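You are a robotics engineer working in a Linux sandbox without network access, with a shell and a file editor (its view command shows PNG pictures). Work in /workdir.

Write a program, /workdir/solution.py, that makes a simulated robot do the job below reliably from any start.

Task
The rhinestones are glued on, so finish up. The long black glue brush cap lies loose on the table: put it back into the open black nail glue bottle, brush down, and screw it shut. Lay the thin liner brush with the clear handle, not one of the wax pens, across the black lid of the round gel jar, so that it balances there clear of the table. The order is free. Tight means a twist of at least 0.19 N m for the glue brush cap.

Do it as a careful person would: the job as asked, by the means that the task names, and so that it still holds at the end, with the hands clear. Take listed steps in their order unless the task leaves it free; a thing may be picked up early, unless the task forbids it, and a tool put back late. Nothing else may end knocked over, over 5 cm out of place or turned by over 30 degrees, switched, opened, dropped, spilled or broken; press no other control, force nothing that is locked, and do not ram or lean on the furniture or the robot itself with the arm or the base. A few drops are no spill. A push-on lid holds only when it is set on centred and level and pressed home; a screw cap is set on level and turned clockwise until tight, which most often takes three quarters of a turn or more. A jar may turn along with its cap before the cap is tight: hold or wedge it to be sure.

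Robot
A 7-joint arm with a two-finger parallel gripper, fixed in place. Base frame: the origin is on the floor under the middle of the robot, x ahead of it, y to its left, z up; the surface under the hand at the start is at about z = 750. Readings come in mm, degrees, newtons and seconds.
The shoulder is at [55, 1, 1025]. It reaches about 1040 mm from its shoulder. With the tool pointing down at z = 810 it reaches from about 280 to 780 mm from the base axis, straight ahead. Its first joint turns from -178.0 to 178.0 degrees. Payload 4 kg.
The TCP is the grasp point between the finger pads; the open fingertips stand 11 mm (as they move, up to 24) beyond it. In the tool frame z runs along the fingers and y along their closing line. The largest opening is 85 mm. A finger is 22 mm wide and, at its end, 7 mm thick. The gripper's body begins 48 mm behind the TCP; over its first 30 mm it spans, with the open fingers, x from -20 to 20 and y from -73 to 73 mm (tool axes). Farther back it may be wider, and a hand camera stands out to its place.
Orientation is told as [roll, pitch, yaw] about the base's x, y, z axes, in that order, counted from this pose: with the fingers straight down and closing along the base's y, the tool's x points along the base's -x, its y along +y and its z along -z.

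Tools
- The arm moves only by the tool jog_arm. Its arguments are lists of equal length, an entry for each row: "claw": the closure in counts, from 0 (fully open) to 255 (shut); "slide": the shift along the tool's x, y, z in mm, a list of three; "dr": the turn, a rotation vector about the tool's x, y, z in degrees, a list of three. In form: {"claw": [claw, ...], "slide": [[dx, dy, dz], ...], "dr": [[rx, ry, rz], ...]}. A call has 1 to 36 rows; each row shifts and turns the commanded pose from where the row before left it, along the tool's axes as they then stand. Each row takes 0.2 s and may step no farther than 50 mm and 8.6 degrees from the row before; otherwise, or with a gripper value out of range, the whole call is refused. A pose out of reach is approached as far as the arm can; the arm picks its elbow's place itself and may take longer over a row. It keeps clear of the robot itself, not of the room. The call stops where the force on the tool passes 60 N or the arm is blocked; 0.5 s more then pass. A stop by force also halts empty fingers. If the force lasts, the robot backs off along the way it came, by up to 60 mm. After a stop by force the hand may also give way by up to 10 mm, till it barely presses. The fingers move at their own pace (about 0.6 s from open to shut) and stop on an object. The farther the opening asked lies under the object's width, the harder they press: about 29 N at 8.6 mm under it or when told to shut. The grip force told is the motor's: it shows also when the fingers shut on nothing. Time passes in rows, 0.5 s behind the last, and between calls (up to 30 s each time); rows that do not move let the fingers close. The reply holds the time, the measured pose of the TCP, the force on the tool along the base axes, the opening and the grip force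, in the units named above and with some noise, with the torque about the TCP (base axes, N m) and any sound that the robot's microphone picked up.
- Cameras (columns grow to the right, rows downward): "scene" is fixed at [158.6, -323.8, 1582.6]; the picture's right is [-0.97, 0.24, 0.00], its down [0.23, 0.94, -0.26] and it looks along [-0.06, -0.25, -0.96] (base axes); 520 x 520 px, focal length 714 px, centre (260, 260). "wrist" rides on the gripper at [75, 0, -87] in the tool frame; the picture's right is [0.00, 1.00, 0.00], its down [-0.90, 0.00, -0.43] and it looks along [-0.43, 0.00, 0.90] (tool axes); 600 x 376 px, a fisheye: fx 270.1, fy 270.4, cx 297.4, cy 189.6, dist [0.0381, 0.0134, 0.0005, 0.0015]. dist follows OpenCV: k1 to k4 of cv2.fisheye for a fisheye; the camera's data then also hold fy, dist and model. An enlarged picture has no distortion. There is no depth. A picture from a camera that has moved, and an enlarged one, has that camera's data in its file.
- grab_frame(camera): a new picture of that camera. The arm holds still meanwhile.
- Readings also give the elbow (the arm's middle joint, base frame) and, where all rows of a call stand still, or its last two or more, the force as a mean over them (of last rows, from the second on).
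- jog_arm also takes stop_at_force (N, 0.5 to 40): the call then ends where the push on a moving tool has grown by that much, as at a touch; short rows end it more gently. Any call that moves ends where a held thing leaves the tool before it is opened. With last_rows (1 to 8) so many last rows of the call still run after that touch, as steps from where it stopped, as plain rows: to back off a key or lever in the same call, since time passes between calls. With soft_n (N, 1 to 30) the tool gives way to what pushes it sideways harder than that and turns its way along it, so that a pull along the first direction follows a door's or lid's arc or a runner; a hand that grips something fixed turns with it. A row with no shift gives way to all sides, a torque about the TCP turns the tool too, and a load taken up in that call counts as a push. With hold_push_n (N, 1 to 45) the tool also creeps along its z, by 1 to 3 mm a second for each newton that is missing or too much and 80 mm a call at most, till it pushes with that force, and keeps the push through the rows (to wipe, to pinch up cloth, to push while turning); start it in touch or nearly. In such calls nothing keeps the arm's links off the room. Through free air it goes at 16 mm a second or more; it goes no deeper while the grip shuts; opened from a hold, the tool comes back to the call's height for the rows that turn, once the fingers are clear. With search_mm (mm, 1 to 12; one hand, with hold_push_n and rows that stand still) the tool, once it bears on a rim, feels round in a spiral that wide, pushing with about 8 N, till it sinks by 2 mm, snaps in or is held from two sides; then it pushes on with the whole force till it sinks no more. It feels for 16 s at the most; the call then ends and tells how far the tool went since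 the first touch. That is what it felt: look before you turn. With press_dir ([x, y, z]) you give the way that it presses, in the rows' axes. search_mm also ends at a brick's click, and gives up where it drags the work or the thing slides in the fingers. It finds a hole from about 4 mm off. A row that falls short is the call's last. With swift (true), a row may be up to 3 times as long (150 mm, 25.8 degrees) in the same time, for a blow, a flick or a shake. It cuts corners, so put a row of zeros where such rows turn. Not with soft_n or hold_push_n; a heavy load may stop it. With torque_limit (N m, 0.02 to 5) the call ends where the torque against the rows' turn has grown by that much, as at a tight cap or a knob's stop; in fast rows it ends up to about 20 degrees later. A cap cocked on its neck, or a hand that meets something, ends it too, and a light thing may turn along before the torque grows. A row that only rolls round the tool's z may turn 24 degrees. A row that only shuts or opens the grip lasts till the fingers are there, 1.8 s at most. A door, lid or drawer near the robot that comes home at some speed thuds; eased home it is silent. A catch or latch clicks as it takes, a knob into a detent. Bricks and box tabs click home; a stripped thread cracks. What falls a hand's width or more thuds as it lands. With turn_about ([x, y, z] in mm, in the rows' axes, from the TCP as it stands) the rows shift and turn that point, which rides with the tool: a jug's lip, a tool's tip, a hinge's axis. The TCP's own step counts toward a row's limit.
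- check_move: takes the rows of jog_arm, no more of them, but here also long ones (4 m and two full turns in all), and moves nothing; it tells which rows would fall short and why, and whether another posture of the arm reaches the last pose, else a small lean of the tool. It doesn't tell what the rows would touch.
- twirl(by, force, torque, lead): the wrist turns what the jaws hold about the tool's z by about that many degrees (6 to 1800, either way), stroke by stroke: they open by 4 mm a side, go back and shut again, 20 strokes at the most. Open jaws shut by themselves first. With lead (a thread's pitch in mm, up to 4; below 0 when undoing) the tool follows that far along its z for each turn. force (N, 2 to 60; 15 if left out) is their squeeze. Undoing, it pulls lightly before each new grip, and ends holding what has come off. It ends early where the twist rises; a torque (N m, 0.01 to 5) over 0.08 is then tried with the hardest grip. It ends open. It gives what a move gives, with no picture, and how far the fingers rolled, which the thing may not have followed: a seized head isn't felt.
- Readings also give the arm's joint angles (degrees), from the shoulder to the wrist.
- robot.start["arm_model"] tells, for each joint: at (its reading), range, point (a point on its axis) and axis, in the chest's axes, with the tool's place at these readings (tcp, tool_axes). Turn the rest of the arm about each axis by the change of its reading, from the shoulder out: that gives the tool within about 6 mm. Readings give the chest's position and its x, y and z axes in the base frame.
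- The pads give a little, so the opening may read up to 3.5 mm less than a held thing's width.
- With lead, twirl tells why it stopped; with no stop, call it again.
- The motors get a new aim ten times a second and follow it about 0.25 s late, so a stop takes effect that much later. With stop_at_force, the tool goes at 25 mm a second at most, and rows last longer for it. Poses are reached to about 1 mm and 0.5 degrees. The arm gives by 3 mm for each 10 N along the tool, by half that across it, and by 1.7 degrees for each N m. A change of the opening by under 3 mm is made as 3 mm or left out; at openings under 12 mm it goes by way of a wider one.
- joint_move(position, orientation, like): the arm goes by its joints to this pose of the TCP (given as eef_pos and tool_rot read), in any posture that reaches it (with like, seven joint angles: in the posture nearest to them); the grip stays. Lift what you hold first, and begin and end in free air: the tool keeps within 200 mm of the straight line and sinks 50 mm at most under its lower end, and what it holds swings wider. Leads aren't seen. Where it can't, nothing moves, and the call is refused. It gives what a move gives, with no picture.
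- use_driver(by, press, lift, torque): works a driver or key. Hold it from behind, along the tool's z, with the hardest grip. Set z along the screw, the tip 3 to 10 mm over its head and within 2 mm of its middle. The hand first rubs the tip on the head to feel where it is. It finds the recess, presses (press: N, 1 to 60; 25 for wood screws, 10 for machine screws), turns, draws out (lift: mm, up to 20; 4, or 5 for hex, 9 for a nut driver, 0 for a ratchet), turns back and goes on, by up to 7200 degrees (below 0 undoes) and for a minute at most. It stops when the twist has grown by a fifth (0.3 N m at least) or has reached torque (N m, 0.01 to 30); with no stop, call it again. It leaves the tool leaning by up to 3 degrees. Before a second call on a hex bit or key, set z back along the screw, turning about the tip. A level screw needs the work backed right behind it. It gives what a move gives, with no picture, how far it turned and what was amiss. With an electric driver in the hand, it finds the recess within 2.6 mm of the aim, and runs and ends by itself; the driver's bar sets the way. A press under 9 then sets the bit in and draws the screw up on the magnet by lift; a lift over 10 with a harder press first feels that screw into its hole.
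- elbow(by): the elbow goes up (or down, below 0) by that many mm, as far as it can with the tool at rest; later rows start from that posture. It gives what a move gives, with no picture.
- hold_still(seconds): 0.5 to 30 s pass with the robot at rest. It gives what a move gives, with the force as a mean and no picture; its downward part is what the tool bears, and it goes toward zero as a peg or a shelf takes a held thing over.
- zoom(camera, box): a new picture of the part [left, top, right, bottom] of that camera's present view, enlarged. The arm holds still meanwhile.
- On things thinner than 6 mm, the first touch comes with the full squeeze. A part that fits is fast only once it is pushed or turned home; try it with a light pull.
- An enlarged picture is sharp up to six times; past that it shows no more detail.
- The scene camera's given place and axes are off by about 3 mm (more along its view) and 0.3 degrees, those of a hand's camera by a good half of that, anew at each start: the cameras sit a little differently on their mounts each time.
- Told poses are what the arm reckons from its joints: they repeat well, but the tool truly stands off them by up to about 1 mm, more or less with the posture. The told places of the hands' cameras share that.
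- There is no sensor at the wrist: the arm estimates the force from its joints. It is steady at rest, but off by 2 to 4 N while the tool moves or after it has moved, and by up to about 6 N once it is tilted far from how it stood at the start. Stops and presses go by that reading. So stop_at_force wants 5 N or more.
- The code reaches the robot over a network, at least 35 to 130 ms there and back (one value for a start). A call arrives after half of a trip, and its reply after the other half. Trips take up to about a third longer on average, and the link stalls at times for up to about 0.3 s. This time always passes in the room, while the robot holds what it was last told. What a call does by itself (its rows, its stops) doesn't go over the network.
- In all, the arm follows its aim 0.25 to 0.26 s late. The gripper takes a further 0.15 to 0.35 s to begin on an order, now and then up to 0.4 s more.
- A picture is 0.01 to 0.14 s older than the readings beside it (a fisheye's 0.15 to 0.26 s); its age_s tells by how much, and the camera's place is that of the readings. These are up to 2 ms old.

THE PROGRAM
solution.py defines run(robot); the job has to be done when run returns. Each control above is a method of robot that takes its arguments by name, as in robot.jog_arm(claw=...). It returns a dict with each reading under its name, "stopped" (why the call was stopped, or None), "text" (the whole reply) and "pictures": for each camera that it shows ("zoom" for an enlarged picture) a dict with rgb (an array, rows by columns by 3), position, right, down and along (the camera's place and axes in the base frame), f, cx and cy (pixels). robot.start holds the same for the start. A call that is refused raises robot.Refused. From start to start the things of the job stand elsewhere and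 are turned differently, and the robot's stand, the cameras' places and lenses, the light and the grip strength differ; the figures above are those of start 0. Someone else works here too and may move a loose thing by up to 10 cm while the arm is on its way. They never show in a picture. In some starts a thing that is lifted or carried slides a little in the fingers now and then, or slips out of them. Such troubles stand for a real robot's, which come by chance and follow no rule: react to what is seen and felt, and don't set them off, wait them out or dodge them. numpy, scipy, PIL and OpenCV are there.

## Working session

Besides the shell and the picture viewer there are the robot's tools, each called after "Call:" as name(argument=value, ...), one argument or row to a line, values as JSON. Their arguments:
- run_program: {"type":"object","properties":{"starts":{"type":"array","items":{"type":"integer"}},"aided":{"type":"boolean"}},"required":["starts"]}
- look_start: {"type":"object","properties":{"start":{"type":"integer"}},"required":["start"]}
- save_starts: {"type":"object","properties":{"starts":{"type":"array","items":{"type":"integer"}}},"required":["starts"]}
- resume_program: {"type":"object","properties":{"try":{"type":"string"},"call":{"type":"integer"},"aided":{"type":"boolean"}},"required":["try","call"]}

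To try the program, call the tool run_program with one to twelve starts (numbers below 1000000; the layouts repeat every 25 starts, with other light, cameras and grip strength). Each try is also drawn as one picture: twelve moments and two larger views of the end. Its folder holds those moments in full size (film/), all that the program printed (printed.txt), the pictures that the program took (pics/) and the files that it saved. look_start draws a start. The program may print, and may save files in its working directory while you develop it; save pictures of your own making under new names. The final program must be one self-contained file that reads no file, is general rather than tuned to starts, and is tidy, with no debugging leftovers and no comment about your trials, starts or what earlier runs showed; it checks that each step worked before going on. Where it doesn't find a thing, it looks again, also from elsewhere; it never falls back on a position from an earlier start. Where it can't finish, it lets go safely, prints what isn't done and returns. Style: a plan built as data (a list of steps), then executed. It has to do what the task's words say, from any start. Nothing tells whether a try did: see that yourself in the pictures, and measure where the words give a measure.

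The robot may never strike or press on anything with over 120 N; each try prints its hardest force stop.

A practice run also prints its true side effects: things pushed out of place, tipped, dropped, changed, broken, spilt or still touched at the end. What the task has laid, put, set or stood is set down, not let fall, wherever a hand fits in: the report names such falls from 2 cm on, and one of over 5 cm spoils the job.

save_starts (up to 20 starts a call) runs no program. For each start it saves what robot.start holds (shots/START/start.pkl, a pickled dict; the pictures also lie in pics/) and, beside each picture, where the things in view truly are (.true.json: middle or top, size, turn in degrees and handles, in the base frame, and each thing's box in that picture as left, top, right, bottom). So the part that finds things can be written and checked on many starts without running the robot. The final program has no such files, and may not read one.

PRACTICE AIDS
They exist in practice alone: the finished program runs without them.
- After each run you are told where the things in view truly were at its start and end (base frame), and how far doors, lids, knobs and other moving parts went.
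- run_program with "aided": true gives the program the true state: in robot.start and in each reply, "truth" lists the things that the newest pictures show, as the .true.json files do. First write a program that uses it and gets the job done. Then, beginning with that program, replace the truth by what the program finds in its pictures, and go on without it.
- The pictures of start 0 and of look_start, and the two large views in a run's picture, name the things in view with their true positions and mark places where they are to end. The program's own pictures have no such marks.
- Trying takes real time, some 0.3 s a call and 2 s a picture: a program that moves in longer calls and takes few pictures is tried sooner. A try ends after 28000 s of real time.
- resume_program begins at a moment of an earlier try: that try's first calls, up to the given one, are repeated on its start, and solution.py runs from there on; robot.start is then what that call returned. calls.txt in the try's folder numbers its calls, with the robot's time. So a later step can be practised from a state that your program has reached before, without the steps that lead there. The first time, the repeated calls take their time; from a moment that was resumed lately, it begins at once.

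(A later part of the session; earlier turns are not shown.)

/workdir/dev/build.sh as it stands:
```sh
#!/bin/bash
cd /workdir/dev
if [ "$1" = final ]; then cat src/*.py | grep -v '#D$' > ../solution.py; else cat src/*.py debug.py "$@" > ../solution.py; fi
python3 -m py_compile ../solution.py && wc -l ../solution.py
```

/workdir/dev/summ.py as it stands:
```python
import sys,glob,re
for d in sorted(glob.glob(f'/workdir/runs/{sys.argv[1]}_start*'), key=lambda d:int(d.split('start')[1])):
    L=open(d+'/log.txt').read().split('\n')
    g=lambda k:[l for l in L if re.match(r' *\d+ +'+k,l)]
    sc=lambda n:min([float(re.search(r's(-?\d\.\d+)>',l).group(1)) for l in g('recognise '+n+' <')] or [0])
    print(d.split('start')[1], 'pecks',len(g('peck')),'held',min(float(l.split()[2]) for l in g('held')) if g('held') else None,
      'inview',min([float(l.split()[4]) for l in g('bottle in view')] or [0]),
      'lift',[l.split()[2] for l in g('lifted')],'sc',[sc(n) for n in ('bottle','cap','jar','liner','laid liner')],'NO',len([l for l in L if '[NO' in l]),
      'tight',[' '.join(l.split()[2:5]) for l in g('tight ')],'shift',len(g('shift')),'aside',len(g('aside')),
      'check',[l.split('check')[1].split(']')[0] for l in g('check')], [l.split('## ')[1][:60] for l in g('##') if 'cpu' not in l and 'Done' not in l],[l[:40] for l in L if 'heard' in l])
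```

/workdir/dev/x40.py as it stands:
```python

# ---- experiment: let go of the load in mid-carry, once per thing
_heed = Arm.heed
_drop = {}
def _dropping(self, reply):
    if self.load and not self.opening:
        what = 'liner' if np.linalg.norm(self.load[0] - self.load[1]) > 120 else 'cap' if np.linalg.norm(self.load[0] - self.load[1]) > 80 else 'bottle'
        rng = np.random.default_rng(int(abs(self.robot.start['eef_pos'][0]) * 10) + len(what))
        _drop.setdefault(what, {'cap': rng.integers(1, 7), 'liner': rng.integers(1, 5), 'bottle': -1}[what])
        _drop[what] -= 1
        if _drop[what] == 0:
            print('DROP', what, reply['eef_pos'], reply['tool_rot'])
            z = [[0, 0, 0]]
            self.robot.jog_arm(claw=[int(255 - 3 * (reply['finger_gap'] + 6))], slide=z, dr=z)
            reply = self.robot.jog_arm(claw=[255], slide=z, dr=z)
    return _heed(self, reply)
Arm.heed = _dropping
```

Call:
run_program(
  starts=[224,225,226,227,228,229,230,231,232,233,234,235],
)

```text
start 224: the program ran to its end; ended at 326 s after 196 calls; force stops 0; side effects: none; picture: runs/043_start224/film.png
truly, at the start (base frame, mm): nail glue bottle middle [302.0, -609.0, 778.0], turned -12.0 degrees; liner brush middle [81.0, -574.0, 755.0], turned -67.0 degrees; gel jar lid middle [66.0, -646.0, 789.0], turned 0.0 degrees; direction slider middle [-190.0, -503.0, 825.0], slid to 0.0 (shut 0.0, open 14.0); drill power switch middle [-182.0, -543.0, 822.0], turned to -13.0 degrees (shut -13.0, open 13.0); speed dial middle [-241.0, -542.0, 826.0], turned to 0.0 degrees (shut 0.0, open 270.0); nail drill control box middle [-220.0, -525.0, 785.0], turned 0.0 degrees; primer brush cap middle [25.0, -533.0, 787.0], turned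 8.0 degrees; cotton swab middle [21.0, -486.0, 752.0], turned 102.0 degrees; blue wax pen middle [6.0, -533.0, 756.0], turned 97.0 degrees; primer bottle middle [25.0, -533.0, 774.0], turned 8.0 degrees; builder gel jar middle [66.0, -646.0, 770.0], turned 0.0 degrees; coiled cord middle [111.0, -405.0, 678.0]; nail drill control box cord middle [-500.0, -513.0, 761.0]; gel curing lamp middle [-230.0, -825.0, 800.0], turned 0.0 degrees
truly, at the end (base frame, mm): nail glue bottle middle [301.0, -612.0, 778.0], turned 46.0 degrees; liner brush middle [69.0, -646.0, 800.0], turned -7.0 degrees; gel jar lid middle [66.0, -646.0, 789.0], turned 0.0 degrees; primer brush cap middle [25.0, -533.0, 787.0], turned 8.0 degrees; builder gel jar middle [66.0, -646.0, 770.0], turned 0.0 degrees; primer bottle middle [25.0, -533.0, 774.0], turned 8.0 degrees; blue wax pen middle [6.0, -533.0, 756.0], turned 97.0 degrees; cotton swab middle [21.0, -486.0, 752.0], turned 102.0 degrees; quilted arm rest middle [166.0, -792.0, 772.0]; drill power switch middle [-182.0, -543.0, 822.0], turned to -13.0 degrees (shut -13.0, open 13.0); direction slider middle [-190.0, -503.0, 825.0], slid to 0.0 (shut 0.0, open 14.0); glue brush cap middle [301.0, -612.0, 803.0], turned 91.0 degrees; nail drill control box middle [-220.0, -525.0, 785.0], turned 0.0 degrees; gel curing lamp middle [-230.0, -825.0, 800.0], turned 0.0 degrees; pearl wax pen middle [299.0, -480.0, 755.0], turned -67.0 degrees; coiled cord middle [111.0, -405.0, 678.0]
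truly, parts that move: direction slider slides from 0 (shut) to 14 (open) mm: 0 at the start, 0 to 0 on the way, 0 at the end; drill power switch turns from -13 (shut) to 13 (open) degrees: -13 at the start, -13 to -13 on the way, -13 at the end; speed dial turns from 0 (shut) to 270 (open) degrees: 0 at the start, 0 to 0 on the way, 0 at the end; ninety second button slides from 0 (shut) to 2 (open) mm: -0 at the start, -0 to -0 on the way, -0 at the end; dust collector switch turns from -13 (shut) to 13 (open) degrees: -13 at the start, -13 to -13 on the way, -13 at the end; sanding band turns from 0 (shut) to 360 (open) degrees: -0 at the start, -0 to -0 on the way, -0 at the end
196 Done.
196 cpu 32 calls 196

start 225: the program ran to its end; ended at 344 s after 205 calls; force stops 0; side effects: none; picture: runs/043_start225/film.png
truly, at the start (base frame, mm): nail glue bottle middle [237.0, -559.0, 778.0], turned -118.0 degrees; liner brush middle [131.0, -574.0, 755.0], turned -67.0 degrees; gel jar lid middle [116.0, -646.0, 789.0], turned 0.0 degrees; primer brush cap middle [75.0, -533.0, 787.0], turned 8.0 degrees; direction slider middle [-140.0, -503.0, 825.0], slid to 0.0 (shut 0.0, open 14.0); drill power switch middle [-132.0, -543.0, 822.0], turned to -13.0 degrees (shut -13.0, open 13.0); primer bottle middle [75.0, -533.0, 774.0], turned 8.0 degrees; blue wax pen middle [56.0, -533.0, 756.0], turned 97.0 degrees; cotton swab middle [71.0, -486.0, 752.0], turned 102.0 degrees; speed dial middle [-191.0, -542.0, 826.0], turned to 0.0 degrees (shut 0.0, open 270.0); nail drill control box middle [-170.0, -525.0, 785.0], turned 0.0 degrees; builder gel jar middle [116.0, -646.0, 770.0], turned 0.0 degrees; coiled cord middle [161.0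, -405.0, 678.0]; glue brush cap middle [280.0, -567.0, 759.0], turned 0.0 degrees; pearl wax pen middle [349.0, -480.0, 755.0], turned -67.0 degrees; gel curing lamp middle [-180.0, -825.0, 800.0], turned 0.0 degrees
truly, at the end (base frame, mm): nail glue bottle middle [235.0, -562.0, 778.0], turned -55.0 degrees; liner brush middle [119.0, -646.0, 800.0], turned -8.0 degrees; gel jar lid middle [116.0, -646.0, 789.0], turned 0.0 degrees; primer brush cap middle [75.0, -533.0, 787.0], turned 8.0 degrees; builder gel jar middle [116.0, -646.0, 770.0], turned 0.0 degrees; primer bottle middle [75.0, -533.0, 774.0], turned 8.0 degrees; glue brush cap middle [235.0, -562.0, 803.0], turned 58.0 degrees; blue wax pen middle [56.0, -533.0, 756.0], turned 97.0 degrees; cotton swab middle [71.0, -486.0, 752.0], turned 102.0 degrees; quilted arm rest middle [216.0, -792.0, 772.0]; drill power switch middle [-132.0, -543.0, 822.0], turned to -13.0 degrees (shut -13.0, open 13.0); direction slider middle [-140.0, -503.0, 825.0], slid to 0.0 (shut 0.0, open 14.0); speed dial middle [-191.0, -542.0, 826.0], turned to 0.0 degrees (shut 0.0, open 270.0); nail drill control box middle [-170.0, -525.0, 785.0], turned 0.0 degrees; gel curing lamp middle [-180.0, -825.0, 800.0], turned 0.0 degrees; pearl wax pen middle [349.0, -480.0, 755.0], turned -67.0 degrees
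truly, parts that move: direction slider slides from 0 (shut) to 14 (open) mm: 0 at the start, 0 to 0 on the way, 0 at the end; drill power switch turns from -13 (shut) to 13 (open) degrees: -13 at the start, -13 to -13 on the way, -13 at the end; speed dial turns from 0 (shut) to 270 (open) degrees: 0 at the start, 0 to 0 on the way, 0 at the end; ninety second button slides from 0 (shut) to 2 (open) mm: -0 at the start, -0 to -0 on the way, -0 at the end; dust collector switch turns from -13 (shut) to 13 (open) degrees: -13 at the start, -13 to -13 on the way, -13 at the end; sanding band turns from 0 (shut) to 360 (open) degrees: -0 at the start, -0 to -0 on the way, -0 at the end
205 Done.
205 cpu 32 calls 205

start 226: the program ran to its end; ended at 317 s after 193 calls; force stops 0; side effects: none; picture: runs/043_start226/film.png
truly, at the start (base frame, mm): nail glue bottle middle [431.0, -545.0, 778.0], turned -10.0 degrees; liner brush middle [463.0, -420.0, 755.0], turned -22.0 degrees; gel jar lid middle [503.0, -481.0, 789.0], turned 45.0 degrees; primer brush cap middle [394.0, -431.0, 787.0], turned 53.0 degrees; pearl wax pen middle [551.0, -199.0, 755.0], turned -22.0 degrees; primer bottle middle [394.0, -431.0, 774.0], turned 53.0 degrees; cotton swab middle [358.0, -400.0, 752.0], turned 147.0 degrees; glue brush cap middle [564.0, -309.0, 759.0], turned 45.0 degrees; blue wax pen middle [381.0, -444.0, 756.0], turned 142.0 degrees; coiled cord middle [365.0, -279.0, 678.0]; builder gel jar middle [503.0, -481.0, 770.0], turned 45.0 degrees
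truly, at the end (base frame, mm): nail glue bottle middle [434.0, -550.0, 778.0], turned 49.0 degrees; liner brush middle [508.0, -479.0, 800.0], turned 22.0 degrees; gel jar lid middle [503.0, -481.0, 789.0], turned 45.0 degrees; glue brush cap middle [434.0, -550.0, 803.0], turned 124.0 degrees; primer brush cap middle [394.0, -431.0, 787.0], turned 53.0 degrees; builder gel jar middle [503.0, -481.0, 770.0], turned 45.0 degrees; primer bottle middle [394.0, -431.0, 774.0], turned 53.0 degrees; blue wax pen middle [381.0, -444.0, 756.0], turned 142.0 degrees; cotton swab middle [358.0, -400.0, 752.0], turned 147.0 degrees; quilted arm rest middle [677.0, -514.0, 772.0]; drill power switch middle [255.0, -584.0, 822.0], turned to -13.0 degrees (shut -13.0, open 13.0); direction slider middle [221.0, -561.0, 825.0], slid to 0.0 (shut 0.0, open 14.0); nail drill control box middle [216.0, -598.0, 785.0], turned 45.0 degrees; ninety second button middle [488.0, -827.0, 850.0], slid to -0.0 (shut 0.0, open 2.0); gel curing lamp middle [421.0, -817.0, 800.0], turned 45.0 degrees; pearl wax pen middle [551.0, -199.0, 755.0], turned -22.0 degrees
truly, parts that move: direction slider slides from 0 (shut) to 14 (open) mm: 0 at the start, 0 to 0 on the way, 0 at the end; drill power switch turns from -13 (shut) to 13 (open) degrees: -13 at the start, -13 to -13 on the way, -13 at the end; speed dial turns from 0 (shut) to 270 (open) degrees: 0 at the start, 0 to 0 on the way, 0 at the end; ninety second button slides from 0 (shut) to 2 (open) mm: -0 at the start, -0 to -0 on the way, -0 at the end; sixty second button slides from 0 (shut) to 2 (open) mm: -0 at the start, -0 to -0 on the way, -0 at the end; thirty second button slides from 0 (shut) to 2 (open) mm: -0 at the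 start, -0 to -0 on the way, -0 at the end; dust collector switch turns from -13 (shut) to 13 (open) degrees: -13 at the start, -13 to -13 on the way, -13 at the end; sanding band turns from 0 (shut) to 360 (open) degrees: -0 at the start, -0 to -0 on the way, -0 at the end
193 Done.
193 cpu 32 calls 193

start 227: the program ran to its end; ended at 322 s after 186 calls; force stops 0; side effects: none; picture: runs/043_start227/film.png
truly, at the start (base frame, mm): nail glue bottle middle [4.0, -585.0, 778.0], turned 11.0 degrees; liner brush middle [79.0, -499.0, 755.0], turned 168.0 degrees; gel jar lid middle [16.0, -646.0, 789.0], turned 0.0 degrees; nail drill handpiece middle [447.0, -465.0, 766.0], turned 0.0 degrees; handpiece cradle middle [450.0, -465.0, 761.0], turned 0.0 degrees; pearl wax pen middle [249.0, -480.0, 755.0], turned -67.0 degrees; sanding band middle [531.0, -465.0, 766.0], turned to -0.0 degrees (shut 0.0, open 360.0)
truly, at the end (base frame, mm): nail glue bottle middle [1.0, -584.0, 778.0], turned 71.0 degrees; liner brush middle [11.0, -644.0, 800.0], turned 154.0 degrees; gel jar lid middle [16.0, -646.0, 789.0], turned 0.0 degrees; glue brush cap middle [1.0, -584.0, 803.0], turned 32.0 degrees; primer brush cap middle [-25.0, -533.0, 787.0], turned 8.0 degrees; builder gel jar middle [16.0, -646.0, 770.0], turned 0.0 degrees; primer bottle middle [-25.0, -533.0, 774.0], turned 8.0 degrees; blue wax pen middle [-44.0, -533.0, 756.0], turned 97.0 degrees; cotton swab middle [-29.0, -486.0, 752.0], turned 102.0 degrees; drill power switch middle [-232.0, -543.0, 822.0], turned to -13.0 degrees (shut -13.0, open 13.0); quilted arm rest middle [116.0, -792.0, 772.0]; direction slider middle [-240.0, -503.0, 825.0], slid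 to 0.0 (shut 0.0, open 14.0); nail drill control box middle [-270.0, -525.0, 785.0], turned 0.0 degrees; ninety second button middle [-240.0, -880.0, 850.0], slid to -0.0 (shut 0.0, open 2.0); gel curing lamp middle [-280.0, -825.0, 800.0], turned 0.0 degrees; pearl wax pen middle [249.0, -480.0, 755.0], turned -67.0 degrees
truly, parts that move: sanding band turns from 0 (shut) to 360 (open) degrees: -0 at the start, -0 to -0 on the way, -0 at the end; drill power switch turns from -13 (shut) to 13 (open) degrees: -13 at the start, -13 to -13 on the way, -13 at the end; direction slider slides from 0 (shut) to 14 (open) mm: 0 at the start, 0 to 0 on the way, 0 at the end; speed dial turns from 0 (shut) to 270 (open) degrees: 0 at the start, 0 to 0 on the way, 0 at the end; ninety second button slides from 0 (shut) to 2 (open) mm: -0 at the start, -0 to -0 on the way, -0 at the end
186 Done.
186 cpu 33 calls 186

start 228: the program ran to its end; ended at 323 s after 187 calls; force stops 0; side effects: none; picture: runs/043_start228/film.png
truly, at the start (base frame, mm): nail glue bottle middle [198.0, -598.0, 778.0], turned 167.0 degrees; liner brush middle [81.0, -524.0, 755.0], turned -67.0 degrees; gel jar lid middle [66.0, -596.0, 789.0], turned 0.0 degrees; direction slider middle [-190.0, -453.0, 825.0], slid to 0.0 (shut 0.0, open 14.0); drill power switch middle [-182.0, -493.0, 822.0], turned to -13.0 degrees (shut -13.0, open 13.0); primer brush cap middle [25.0, -483.0, 787.0], turned 8.0 degrees; speed dial middle [-241.0, -492.0, 826.0], turned to 0.0 degrees (shut 0.0, open 270.0); primer bottle middle [25.0, -483.0, 774.0], turned 8.0 degrees; blue wax pen middle [6.0, -483.0, 756.0], turned 97.0 degrees; nail drill control box middle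 [-220.0, -475.0, 785.0], turned 0.0 degrees; cotton swab middle [21.0, -436.0, 752.0], turned 102.0 degrees; builder gel jar middle [66.0, -596.0, 770.0], turned 0.0 degrees; coiled cord middle [111.0, -355.0, 678.0]; glue brush cap middle [230.0, -517.0, 759.0], turned 0.0 degrees; gel curing lamp middle [-230.0, -775.0, 800.0], turned 0.0 degrees; ninety second button middle [-190.0, -830.0, 850.0], slid to -0.0 (shut 0.0, open 2.0)
truly, at the end (base frame, mm): nail glue bottle middle [201.0, -605.0, 778.0], turned -132.0 degrees; liner brush middle [70.0, -597.0, 800.0], turned -7.0 degrees; gel jar lid middle [66.0, -596.0, 789.0], turned 0.0 degrees; primer brush cap middle [25.0, -483.0, 787.0], turned 8.0 degrees; builder gel jar middle [66.0, -596.0, 770.0], turned 0.0 degrees; glue brush cap middle [201.0, -605.0, 803.0], turned 51.0 degrees; primer bottle middle [25.0, -483.0, 774.0], turned 8.0 degrees; blue wax pen middle [6.0, -483.0, 756.0], turned 97.0 degrees; cotton swab middle [21.0, -436.0, 752.0], turned 102.0 degrees; quilted arm rest middle [166.0, -742.0, 772.0]; drill power switch middle [-182.0, -493.0, 822.0], turned to -13.0 degrees (shut -13.0, open 13.0); direction slider middle [-190.0, -453.0, 825.0], slid to 0.0 (shut 0.0, open 14.0); nail drill control box middle [-220.0, -475.0, 785.0], turned 0.0 degrees; gel curing lamp middle [-230.0, -775.0, 800.0], turned 0.0 degrees; pearl wax pen middle [299.0, -430.0, 755.0], turned -67.0 degrees; coiled cord middle [111.0, -355.0, 678.0]
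truly, parts that move: direction slider slides from 0 (shut) to 14 (open) mm: 0 at the start, 0 to 0 on the way, 0 at the end; drill power switch turns from -13 (shut) to 13 (open) degrees: -13 at the start, -13 to -13 on the way, -13 at the end; speed dial turns from 0 (shut) to 270 (open) degrees: 0 at the start, 0 to 0 on the way, 0 at the end; ninety second button slides from 0 (shut) to 2 (open) mm: -0 at the start, -0 to -0 on the way, -0 at the end; sixty second button slides from 0 (shut) to 2 (open) mm: -0 at the start, -0 to -0 on the way, -0 at the end; sanding band turns from 0 (shut) to 360 (open) degrees: -0 at the start, -0 to -0 on the way, -0 at the end
187 Done.
187 cpu 33 calls 187

start 229: the program ran to its end; ended at 315 s after 183 calls; force stops 0; side effects: none; picture: runs/043_start229/film.png
truly, at the start (base frame, mm): nail glue bottle middle [327.0, -387.0, 778.0], turned -45.0 degrees; liner brush middle [463.0, -349.0, 755.0], turned -22.0 degrees; gel jar lid middle [503.0, -410.0, 789.0], turned 45.0 degrees; direction slider middle [221.0, -490.0, 825.0], slid to 0.0 (shut 0.0, open 14.0); speed dial middle [212.0, -554.0, 826.0], turned to 0.0 degrees (shut 0.0, open 270.0); drill power switch middle [255.0, -513.0, 822.0], turned to -13.0 degrees (shut -13.0, open 13.0); nail drill control box middle [216.0, -527.0, 785.0], turned 45.0 degrees; nail drill control box cord middle [9.0, -717.0, 761.0]; primer brush cap middle [394.0, -360.0, 787.0], turned 53.0 degrees; cotton swab middle [358.0, -329.0, 752.0], turned 147.0 degrees; blue wax pen middle [381.0, -373.0, 756.0], turned 142.0 degrees; primer bottle middle [394.0, -360.0, 774.0], turned 53.0 degrees
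truly, at the end (base frame, mm): nail glue bottle middle [329.0, -387.0, 778.0], turned 20.0 degrees; liner brush middle [509.0, -406.0, 800.0], turned 38.0 degrees; gel jar lid middle [503.0, -410.0, 789.0], turned 45.0 degrees; primer brush cap middle [394.0, -360.0, 787.0], turned 53.0 degrees; builder gel jar middle [503.0, -410.0, 770.0], turned 45.0 degrees; glue brush cap middle [329.0, -387.0, 803.0], turned 54.0 degrees; primer bottle middle [394.0, -360.0, 774.0], turned 53.0 degrees; blue wax pen middle [381.0, -373.0, 756.0], turned 142.0 degrees; cotton swab middle [358.0, -329.0, 752.0], turned 147.0 degrees; quilted arm rest middle [677.0, -443.0, 772.0]; drill power switch middle [255.0, -513.0, 822.0], turned to -13.0 degrees (shut -13.0, open 13.0); direction slider middle [221.0, -490.0, 825.0], slid to 0.0 (shut 0.0, open 14.0); speed dial middle [212.0, -554.0, 826.0], turned to 0.0 degrees (shut 0.0, open 270.0); nail drill control box middle [216.0, -527.0, 785.0], turned 45.0 degrees; gel curing lamp middle [421.0, -746.0, 800.0], turned 45.0 degrees; pearl wax pen middle [551.0, -128.0, 755.0], turned -22.0 degrees
truly, parts that move: direction slider slides from 0 (shut) to 14 (open) mm: 0 at the start, 0 to 0 on the way, 0 at the end; speed dial turns from 0 (shut) to 270 (open) degrees: 0 at the start, 0 to 0 on the way, 0 at the end; drill power switch turns from -13 (shut) to 13 (open) degrees: -13 at the start, -13 to -13 on the way, -13 at the end; dust collector switch turns from -13 (shut) to 13 (open) degrees: -13 at the start, -13 to -13 on the way, -13 at the end; sanding band turns from 0 (shut) to 360 (open) degrees: -0 at the start, -0 to -0 on the way, -0 at the end; ninety second button slides from 0 (shut) to 2 (open) mm: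 -0 at the start, -0 to -0 on the way, -0 at the end
183 Done.
183 cpu 31 calls 183

start 230: the program ran to its end; ended at 335 s after 204 calls; force stops 0; side effects: none; picture: runs/043_start230/film.png
truly, at the start (base frame, mm): nail glue bottle middle [656.0, -327.0, 778.0], turned 91.0 degrees; liner brush middle [427.0, -471.0, 755.0], turned 164.0 degrees; gel jar lid middle [574.0, -410.0, 789.0], turned 45.0 degrees; primer brush cap middle [465.0, -360.0, 787.0], turned 53.0 degrees; pearl wax pen middle [622.0, -128.0, 755.0], turned -22.0 degrees; cotton swab middle [429.0, -329.0, 752.0], turned 147.0 degrees; primer bottle middle [465.0, -360.0, 774.0], turned 53.0 degrees; glue brush cap middle [635.0, -239.0, 759.0], turned 45.0 degrees; coiled cord middle [436.0, -208.0, 678.0]; blue wax pen middle [451.0, -373.0, 756.0], turned 142.0 degrees; builder gel jar middle [574.0, -410.0, 770.0], turned 45.0 degrees; nail drill handpiece middle [751.0, 22.0, 766.0], turned 45.0 degrees; handpiece cradle middle [753.0, 25.0, 761.0], turned 45.0 degrees
truly, at the end (base frame, mm): nail glue bottle middle [653.0, -330.0, 778.0], turned 148.0 degrees; liner brush middle [570.0, -413.0, 800.0], turned -150.0 degrees; gel jar lid middle [574.0, -410.0, 789.0], turned 45.0 degrees; primer brush cap middle [465.0, -360.0, 787.0], turned 53.0 degrees; builder gel jar middle [574.0, -410.0, 770.0], turned 45.0 degrees; glue brush cap middle [653.0, -330.0, 803.0], turned 126.0 degrees; primer bottle middle [465.0, -360.0, 774.0], turned 53.0 degrees; blue wax pen middle [451.0, -373.0, 756.0], turned 142.0 degrees; cotton swab middle [429.0, -329.0, 752.0], turned 147.0 degrees; quilted arm rest middle [748.0, -443.0, 772.0]; drill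 power switch middle [326.0, -513.0, 822.0], turned to -13.0 degrees (shut -13.0, open 13.0); direction slider middle [292.0, -490.0, 825.0], slid to 0.0 (shut 0.0, open 14.0); speed dial middle [283.0, -554.0, 826.0], turned to 0.0 degrees (shut 0.0, open 270.0); nail drill control box middle [286.0, -527.0, 785.0], turned 45.0 degrees; ninety second button middle [558.0, -757.0, 850.0], slid to -0.0 (shut 0.0, open 2.0); gel curing lamp middle [491.0, -746.0, 800.0], turned 45.0 degrees
truly, parts that move: direction slider slides from 0 (shut) to 14 (open) mm: 0 at the start, 0 to 0 on the way, 0 at the end; drill power switch turns from -13 (shut) to 13 (open) degrees: -13 at the start, -13 to -13 on the way, -13 at the end; speed dial turns from 0 (shut) to 270 (open) degrees: 0 at the start, 0 to 0 on the way, 0 at the end; ninety second button slides from 0 (shut) to 2 (open) mm: -0 at the start, -0 to -0 on the way, -0 at the end; sixty second button slides from 0 (shut) to 2 (open) mm: -0 at the start, -0 to -0 on the way, -0 at the end; dust collector switch turns from -13 (shut) to 13 (open) degrees: -13 at the start, -13 to -13 on the way, -13 at the end; sanding band turns from 0 (shut) to 360 (open) degrees: -0 at the start, -0 to -0 on the way, -0 at the end
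204 Done.
204 cpu 32 calls 204

start 231: the program ran to its end; ended at 298 s after 176 calls; force stops 0; side effects: none; picture: runs/043_start231/film.png
truly, at the start (base frame, mm): nail glue bottle middle [300.0, -462.0, 778.0], turned 135.0 degrees; liner brush middle [407.0, -294.0, 755.0], turned -163.0 degrees; gel jar lid middle [432.0, -410.0, 789.0], turned 45.0 degrees; direction slider middle [151.0, -490.0, 825.0], slid to 0.0 (shut 0.0, open 14.0); drill power switch middle [185.0, -513.0, 822.0], turned to -13.0 degrees (shut -13.0, open 13.0); primer brush cap middle [324.0, -360.0, 787.0], turned 53.0 degrees; speed dial middle [142.0, -554.0, 826.0], turned to 0.0 degrees (shut 0.0, open 270.0); primer bottle middle [324.0, -360.0, 774.0], turned 53.0 degrees; nail drill control box middle [145.0, -527.0, 785.0], turned 45.0 degrees; blue wax pen middle [310.0, -373.0, 756.0], turned 142.0 degrees; cotton swab middle [288.0, -329.0, 752.0], turned 147.0 degrees; builder gel jar middle [432.0, -410.0, 770.0], turned 45.0 degrees; coiled cord middle [294.0, -208.0, 678.0]; glue brush cap middle [493.0, -239.0, 759.0], turned 45.0 degrees; gel curing lamp middle [350.0, -746.0, 800.0], turned 45.0 degrees; ninety second button middle [417.0, -757.0, 850.0], slid to -0.0 (shut 0.0, open 2.0)
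truly, at the end (base frame, mm): nail glue bottle middle [299.0, -462.0, 778.0], turned -162.0 degrees; liner brush middle [428.0, -413.0, 800.0], turned -149.0 degrees; gel jar lid middle [432.0, -410.0, 789.0], turned 45.0 degrees; glue brush cap middle [299.0, -462.0, 803.0], turned 136.0 degrees; primer brush cap middle [324.0, -360.0, 787.0], turned 53.0 degrees; builder gel jar middle [432.0, -410.0, 770.0], turned 45.0 degrees; primer bottle middle [324.0, -360.0, 774.0], turned 53.0 degrees; blue wax pen middle [310.0, -373.0, 756.0], turned 142.0 degrees; cotton swab middle [288.0, -329.0, 752.0], turned 147.0 degrees; quilted arm rest middle [606.0, -443.0, 772.0]; drill power switch middle [185.0, -513.0, 822.0], turned to -13.0 degrees (shut -13.0, open 13.0); direction slider middle [151.0, -490.0, 825.0], slid to 0.0 (shut 0.0, open 14.0); speed dial middle [142.0, -554.0, 826.0], turned to 0.0 degrees (shut 0.0, open 270.0); nail drill control box middle [145.0, -527.0, 785.0], turned 45.0 degrees; ninety second button middle [417.0, -757.0, 850.0], slid to -0.0 (shut 0.0, open 2.0); gel curing lamp middle [350.0, -746.0, 800.0], turned 45.0 degrees
truly, parts that move: direction slider slides from 0 (shut) to 14 (open) mm: 0 at the start, 0 to 0 on the way, 0 at the end; drill power switch turns from -13 (shut) to 13 (open) degrees: -13 at the start, -13 to -13 on the way, -13 at the end; speed dial turns from 0 (shut) to 270 (open) degrees: 0 at the start, 0 to 0 on the way, 0 at the end; ninety second button slides from 0 (shut) to 2 (open) mm: -0 at the start, -0 to -0 on the way, -0 at the end; sixty second button slides from 0 (shut) to 2 (open) mm: -0 at the start, -0 to -0 on the way, -0 at the end
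176 Done.
176 cpu 32 calls 176

start 232: the program ran to its end; ended at 314 s after 194 calls; force stops 0; side effects: none; picture: runs/043_start232/film.png
truly, at the start (base frame, mm): nail glue bottle middle [193.0, -632.0, 778.0], turned -92.0 degrees; liner brush middle [146.0, -597.0, 755.0], turned 95.0 degrees; gel jar lid middle [66.0, -646.0, 789.0], turned 0.0 degrees; direction slider middle [-190.0, -503.0, 825.0], slid to 0.0 (shut 0.0, open 14.0); drill power switch middle [-182.0, -543.0, 822.0], turned to -13.0 degrees (shut -13.0, open 13.0); speed dial middle [-241.0, -542.0, 826.0], turned to 0.0 degrees (shut 0.0, open 270.0); nail drill control box middle [-220.0, -525.0, 785.0], turned 0.0 degrees; primer brush cap middle [25.0, -533.0, 787.0], turned 8.0 degrees; cotton swab middle [21.0, -486.0, 752.0], turned 102.0 degrees; blue wax pen middle [6.0, -533.0, 756.0], turned 97.0 degrees; primer bottle middle [25.0, -533.0, 774.0], turned 8.0 degrees
truly, at the end (base frame, mm): nail glue bottle middle [193.0, -637.0, 778.0], turned -32.0 degrees; liner brush middle [60.0, -645.0, 800.0], turned 170.0 degrees; gel jar lid middle [66.0, -646.0, 789.0], turned 0.0 degrees; primer brush cap middle [25.0, -533.0, 787.0], turned 8.0 degrees; builder gel jar middle [66.0, -646.0, 770.0], turned 0.0 degrees; glue brush cap middle [193.0, -637.0, 803.0], turned 84.0 degrees; primer bottle middle [25.0, -533.0, 774.0], turned 8.0 degrees; blue wax pen middle [6.0, -533.0, 756.0], turned 97.0 degrees; cotton swab middle [21.0, -486.0, 752.0], turned 102.0 degrees; quilted arm rest middle [166.0, -792.0, 772.0]; drill power switch middle [-182.0, -543.0, 822.0], turned to -13.0 degrees (shut -13.0, open 13.0); direction slider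 middle [-190.0, -503.0, 825.0], slid to 0.0 (shut 0.0, open 14.0); speed dial middle [-241.0, -542.0, 826.0], turned to 0.0 degrees (shut 0.0, open 270.0); nail drill control box middle [-220.0, -525.0, 785.0], turned 0.0 degrees; gel curing lamp middle [-230.0, -825.0, 800.0], turned 0.0 degrees; pearl wax pen middle [299.0, -480.0, 755.0], turned -67.0 degrees
truly, parts that move: direction slider slides from 0 (shut) to 14 (open) mm: 0 at the start, 0 to 0 on the way, 0 at the end; drill power switch turns from -13 (shut) to 13 (open) degrees: -13 at the start, -13 to -13 on the way, -13 at the end; speed dial turns from 0 (shut) to 270 (open) degrees: 0 at the start, 0 to 0 on the way, 0 at the end; ninety second button slides from 0 (shut) to 2 (open) mm: -0 at the start, -0 to -0 on the way, -0 at the end; sixty second button slides from 0 (shut) to 2 (open) mm: -0 at the start, -0 to -0 on the way, -0 at the end; dust collector switch turns from -13 (shut) to 13 (open) degrees: -13 at the start, -13 to -13 on the way, -13 at the end; sanding band turns from 0 (shut) to 360 (open) degrees: -0 at the start, -0 to -0 on the way, -0 at the end
194 Done.
194 cpu 31 calls 194

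start 233: the program ran to its end; ended at 459 s after 253 calls; force stops 0; side effects: none; picture: runs/043_start233/film.png
truly, at the start (base frame, mm): nail glue bottle middle [345.0, -650.0, 778.0], turned -93.0 degrees; liner brush middle [131.0, -574.0, 755.0], turned -67.0 degrees; gel jar lid middle [116.0, -646.0, 789.0], turned 0.0 degrees; nail drill handpiece middle [547.0, -465.0, 766.0], turned 0.0 degrees; pearl wax pen middle [349.0, -480.0, 755.0], turned -67.0 degrees; handpiece cradle middle [550.0, -465.0, 761.0], turned 0.0 degrees
truly, at the end (base frame, mm): nail glue bottle middle [347.0, -619.0, 778.0], turned -45.0 degrees; liner brush middle [116.0, -646.0, 800.0], turned -7.0 degrees; gel jar lid middle [116.0, -646.0, 789.0], turned 0.0 degrees; primer brush cap middle [75.0, -533.0, 787.0], turned 8.0 degrees; builder gel jar middle [116.0, -646.0, 770.0], turned 0.0 degrees; primer bottle middle [75.0, -533.0, 774.0], turned 8.0 degrees; blue wax pen middle [56.0, -533.0, 756.0], turned 97.0 degrees; cotton swab middle [71.0, -486.0, 752.0], turned 102.0 degrees; quilted arm rest middle [216.0, -792.0, 772.0]; drill power switch middle [-132.0, -543.0, 822.0], turned to -13.0 degrees (shut -13.0, open 13.0); glue brush cap middle [347.0, -619.0, 803.0], turned 93.0 degrees; direction slider middle [-140.0, -503.0, 825.0], slid to 0.0 (shut 0.0, open 14.0); nail drill control box middle [-170.0, -525.0, 785.0], turned 0.0 degrees; gel curing lamp middle [-180.0, -825.0, 800.0], turned 0.0 degrees; pearl wax pen middle [349.0, -480.0, 755.0], turned -67.0 degrees; coiled cord middle [161.0, -405.0, 678.0]
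truly, parts that move: drill power switch turns from -13 (shut) to 13 (open) degrees: -13 at the start, -13 to -13 on the way, -13 at the end; direction slider slides from 0 (shut) to 14 (open) mm: 0 at the start, 0 to 0 on the way, 0 at the end; speed dial turns from 0 (shut) to 270 (open) degrees: 0 at the start, 0 to 0 on the way, 0 at the end; dust collector switch turns from -13 (shut) to 13 (open) degrees: -13 at the start, -13 to -13 on the way, -13 at the end; sanding band turns from 0 (shut) to 360 (open) degrees: -0 at the start, -0 to -0 on the way, -0 at the end; ninety second button slides from 0 (shut) to 2 (open) mm: -0 at the start, -0 to -0 on the way, -0 at the end
253 Done.
253 cpu 50 calls 253

start 234: the program ran to its end; ended at 319 s after 179 calls; force stops 0; side effects: none; picture: runs/043_start234/film.png
truly, at the start (base frame, mm): nail glue bottle middle [414.0, -344.0, 778.0], turned 55.0 degrees; liner brush middle [383.0, -542.0, 755.0], turned 32.0 degrees; gel jar lid middle [467.0, -446.0, 789.0], turned 45.0 degrees; direction slider middle [186.0, -525.0, 825.0], slid to 0.0 (shut 0.0, open 14.0); drill power switch middle [220.0, -548.0, 822.0], turned to -13.0 degrees (shut -13.0, open 13.0); speed dial middle [177.0, -589.0, 826.0], turned to 0.0 degrees (shut 0.0, open 270.0); nail drill control box middle [180.0, -562.0, 785.0], turned 45.0 degrees; primer brush cap middle [359.0, -395.0, 787.0], turned 53.0 degrees; blue wax pen middle [345.0, -408.0, 756.0], turned 142.0 degrees; cotton swab middle [323.0, -364.0, 752.0], turned 147.0 degrees; primer bottle middle [359.0, -395.0, 774.0], turned 53.0 degrees; nail drill control box cord middle [-26.0, -752.0, 761.0]; builder gel jar middle [467.0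, -446.0, 770.0], turned 45.0 degrees; coiled cord middle [330.0, -244.0, 678.0]; dust collector switch middle [187.0, -874.0, 827.0], turned to -13.0 degrees (shut -13.0, open 13.0); gel curing lamp middle [385.0, -781.0, 800.0], turned 45.0 degrees
truly, at the end (base frame, mm): nail glue bottle middle [413.0, -343.0, 778.0], turned 117.0 degrees; liner brush middle [471.0, -443.0, 800.0], turned 33.0 degrees; gel jar lid middle [467.0, -446.0, 789.0], turned 45.0 degrees; glue brush cap middle [413.0, -343.0, 803.0], turned 75.0 degrees; primer brush cap middle [359.0, -395.0, 787.0], turned 53.0 degrees; builder gel jar middle [467.0, -446.0, 770.0], turned 45.0 degrees; primer bottle middle [359.0, -395.0, 774.0], turned 53.0 degrees; blue wax pen middle [345.0, -408.0, 756.0], turned 142.0 degrees; cotton swab middle [323.0, -364.0, 752.0], turned 147.0 degrees; quilted arm rest middle [642.0, -478.0, 772.0]; drill power switch middle [220.0, -548.0, 822.0], turned to -13.0 degrees (shut -13.0, open 13.0); direction slider middle [186.0, -525.0, 825.0], slid to 0.0 (shut 0.0, open 14.0); speed dial middle [177.0, -589.0, 826.0], turned to 0.0 degrees (shut 0.0, open 270.0); nail drill control box middle [180.0, -562.0, 785.0], turned 45.0 degrees; ninety second button middle [452.0, -792.0, 850.0], slid to -0.0 (shut 0.0, open 2.0); gel curing lamp middle [385.0, -781.0, 800.0], turned 45.0 degrees
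truly, parts that move: direction slider slides from 0 (shut) to 14 (open) mm: 0 at the start, 0 to 0 on the way, 0 at the end; drill power switch turns from -13 (shut) to 13 (open) degrees: -13 at the start, -13 to -13 on the way, -13 at the end; speed dial turns from 0 (shut) to 270 (open) degrees: 0 at the start, 0 to 0 on the way, 0 at the end; dust collector switch turns from -13 (shut) to 13 (open) degrees: -13 at the start, -13 to -13 on the way, -13 at the end; sanding band turns from 0 (shut) to 360 (open) degrees: -0 at the start, -0 to -0 on the way, -0 at the end; ninety second button slides from 0 (shut) to 2 (open) mm: -0 at the start, -0 to -0 on the way, -0 at the end
179 Done.
179 cpu 31 calls 179

start 235: the program ran to its end; ended at 324 s after 183 calls; force stops 0; side effects: none; picture: runs/043_start235/film.png
truly, at the start (base frame, mm): nail glue bottle middle [120.0, -501.0, 778.0], turned -83.0 degrees; liner brush middle [231.0, -599.0, 755.0], turned 85.0 degrees; gel jar lid middle [116.0, -646.0, 789.0], turned 0.0 degrees; pearl wax pen middle [349.0, -480.0, 755.0], turned -67.0 degrees; nail drill handpiece middle [547.0, -465.0, 766.0], turned 0.0 degrees; handpiece cradle middle [550.0, -465.0, 761.0], turned 0.0 degrees; glue brush cap middle [280.0, -567.0, 759.0], turned 0.0 degrees; coiled cord middle [161.0, -405.0, 678.0]; primer brush cap middle [75.0, -533.0, 787.0], turned 8.0 degrees; cotton swab middle [71.0, -486.0, 752.0], turned 102.0 degrees
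truly, at the end (base frame, mm): nail glue bottle middle [120.0, -502.0, 778.0], turned -21.0 degrees; liner brush middle [110.0, -644.0, 800.0], turned 160.0 degrees; gel jar lid middle [116.0, -646.0, 789.0], turned 0.0 degrees; primer brush cap middle [75.0, -533.0, 787.0], turned 8.0 degrees; glue brush cap middle [120.0, -502.0, 803.0], turned 37.0 degrees; builder gel jar middle [116.0, -646.0, 770.0], turned 0.0 degrees; primer bottle middle [75.0, -533.0, 774.0], turned 8.0 degrees; blue wax pen middle [56.0, -533.0, 756.0], turned 97.0 degrees; cotton swab middle [71.0, -486.0, 752.0], turned 102.0 degrees; quilted arm rest middle [216.0, -792.0, 772.0]; drill power switch middle [-132.0, -543.0, 822.0], turned to -13.0 degrees (shut -13.0, open 13.0); direction slider middle [-140.0, -503.0, 825.0], slid to 0.0 (shut 0.0, open 14.0); speed dial middle [-191.0, -542.0, 826.0], turned to 0.0 degrees (shut 0.0, open 270.0); nail drill control box middle [-170.0, -525.0, 785.0], turned 0.0 degrees; ninety second button middle [-140.0, -880.0, 850.0], slid to -0.0 (shut 0.0, open 2.0); gel curing lamp middle [-180.0, -825.0, 800.0], turned 0.0 degrees
truly, parts that move: direction slider slides from 0 (shut) to 14 (open) mm: 0 at the start, 0 to 0 on the way, 0 at the end; drill power switch turns from -13 (shut) to 13 (open) degrees: -13 at the start, -13 to -13 on the way, -13 at the end; speed dial turns from 0 (shut) to 270 (open) degrees: 0 at the start, 0 to 0 on the way, 0 at the end; dust collector switch turns from -13 (shut) to 13 (open) degrees: -13 at the start, -13 to -13 on the way, -13 at the end; sanding band turns from 0 (shut) to 360 (open) degrees: -0 at the start, -0 to -0 on the way, -0 at the end; ninety second button slides from 0 (shut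) to 2 (open) mm: -0 at the start, -0 to -0 on the way, -0 at the end
183 Done.
183 cpu 31 calls 183
```

```bash
python3 /workdir/dev/summ.py 043
```

```text
224 pecks 1 held 0.62 inview 0.5 lift ['6.25'] sc [0.89, 0.66, 0.54, 0.73, 0.68] NO 1 tight ['True 1.30 41.50'] shift 0 aside 0 check [' [-1.09 -0.14 4.50'] [] []
225 pecks 4 held 0.72 inview 0.51 lift ['-0.75', '0.25', '0.25', '7.25'] sc [0.88, 0.67, 0.51, 0.69, 0.68] NO 0 tight ['True 1.00 44.80'] shift 0 aside 0 check [' [-0.68 -0.50 4.50'] [] []
226 pecks 1 held 0.79 inview 0.56 lift ['5.50'] sc [0.88, 0.65, 0.53, 0.79, 0.64] NO 1 tight ['True 1.10 39.20'] shift 0 aside 0 check [' [1.32 0.37 4.50'] [] []
227 pecks 1 held 0.79 inview 0.39 lift ['5.50'] sc [0.89, 0.68, 0.52, 0.77, 0.69] NO 0 tight ['True 1.40 45.50'] shift 0 aside 0 check [' [0.63 0.04 4.50'] [] []
228 pecks 1 held 0.79 inview 0.37 lift ['6.50'] sc [0.89, 0.68, 0.56, 0.75, 0.69] NO 0 tight ['True 0.80 45.70'] shift 0 aside 0 check [' [-0.09 -0.84 4.50'] [] []
229 pecks 1 held 0.72 inview 0.62 lift ['6.00'] sc [0.92, 0.69, 0.6, 0.77, 0.67] NO 1 tight ['True 1.20 44.30'] shift 0 aside 0 check [' [1.96 1.36 4.50'] [] []
230 pecks 3 held 0.62 inview 0.33 lift ['-0.75', '-1.75', '6.50'] sc [0.88, 0.66, 0.52, 0.73, 0.7] NO 0 tight ['True 1.60 37.00'] shift 0 aside 0 check [' [0.80 -0.19 4.50'] [] []
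231 pecks 1 held 0.71 inview 0.51 lift ['6.75'] sc [0.9, 0.66, 0.54, 0.75, 0.69] NO 0 tight ['True 1.00 46.10'] shift 0 aside 0 check [' [1.24 0.31 4.50'] [] []
232 pecks 2 held 0.8 inview 0.3 lift ['-0.25', '7.25'] sc [0.87, 0.69, 0.51, 0.68, 0.76] NO 0 tight ['True 1.50 41.20'] shift 0 aside 0 check [' [-0.45 -0.40 4.50'] [] []
233 pecks 1 held 0.81 inview 0.63 lift ['7.25'] sc [0.87, 0.58, 0.55, 0.79, 0.67] NO 0 tight ['True 13.40 38.90'] shift 1 aside 1 check [' [-4.19 -0.14 4.50'] [] []
234 pecks 1 held 0.79 inview 0.46 lift ['6.50'] sc [0.9, 0.65, 0.34, 0.66, 0.68] NO 0 tight ['True 1.50 43.90'] shift 0 aside 0 check [' [-0.67 -0.42 4.50'] [] []
235 pecks 1 held 0.7 inview 0.52 lift ['6.50'] sc [0.91, 0.67, 0.56, 0.59, 0.69] NO 0 tight ['True 1.30 44.40'] shift 0 aside 0 check [' [-0.14 -0.54 4.50'] [] []
```

```bash
cd /workdir/dev; ./build.sh x40.py
```

```text
1472 ../solution.py
```

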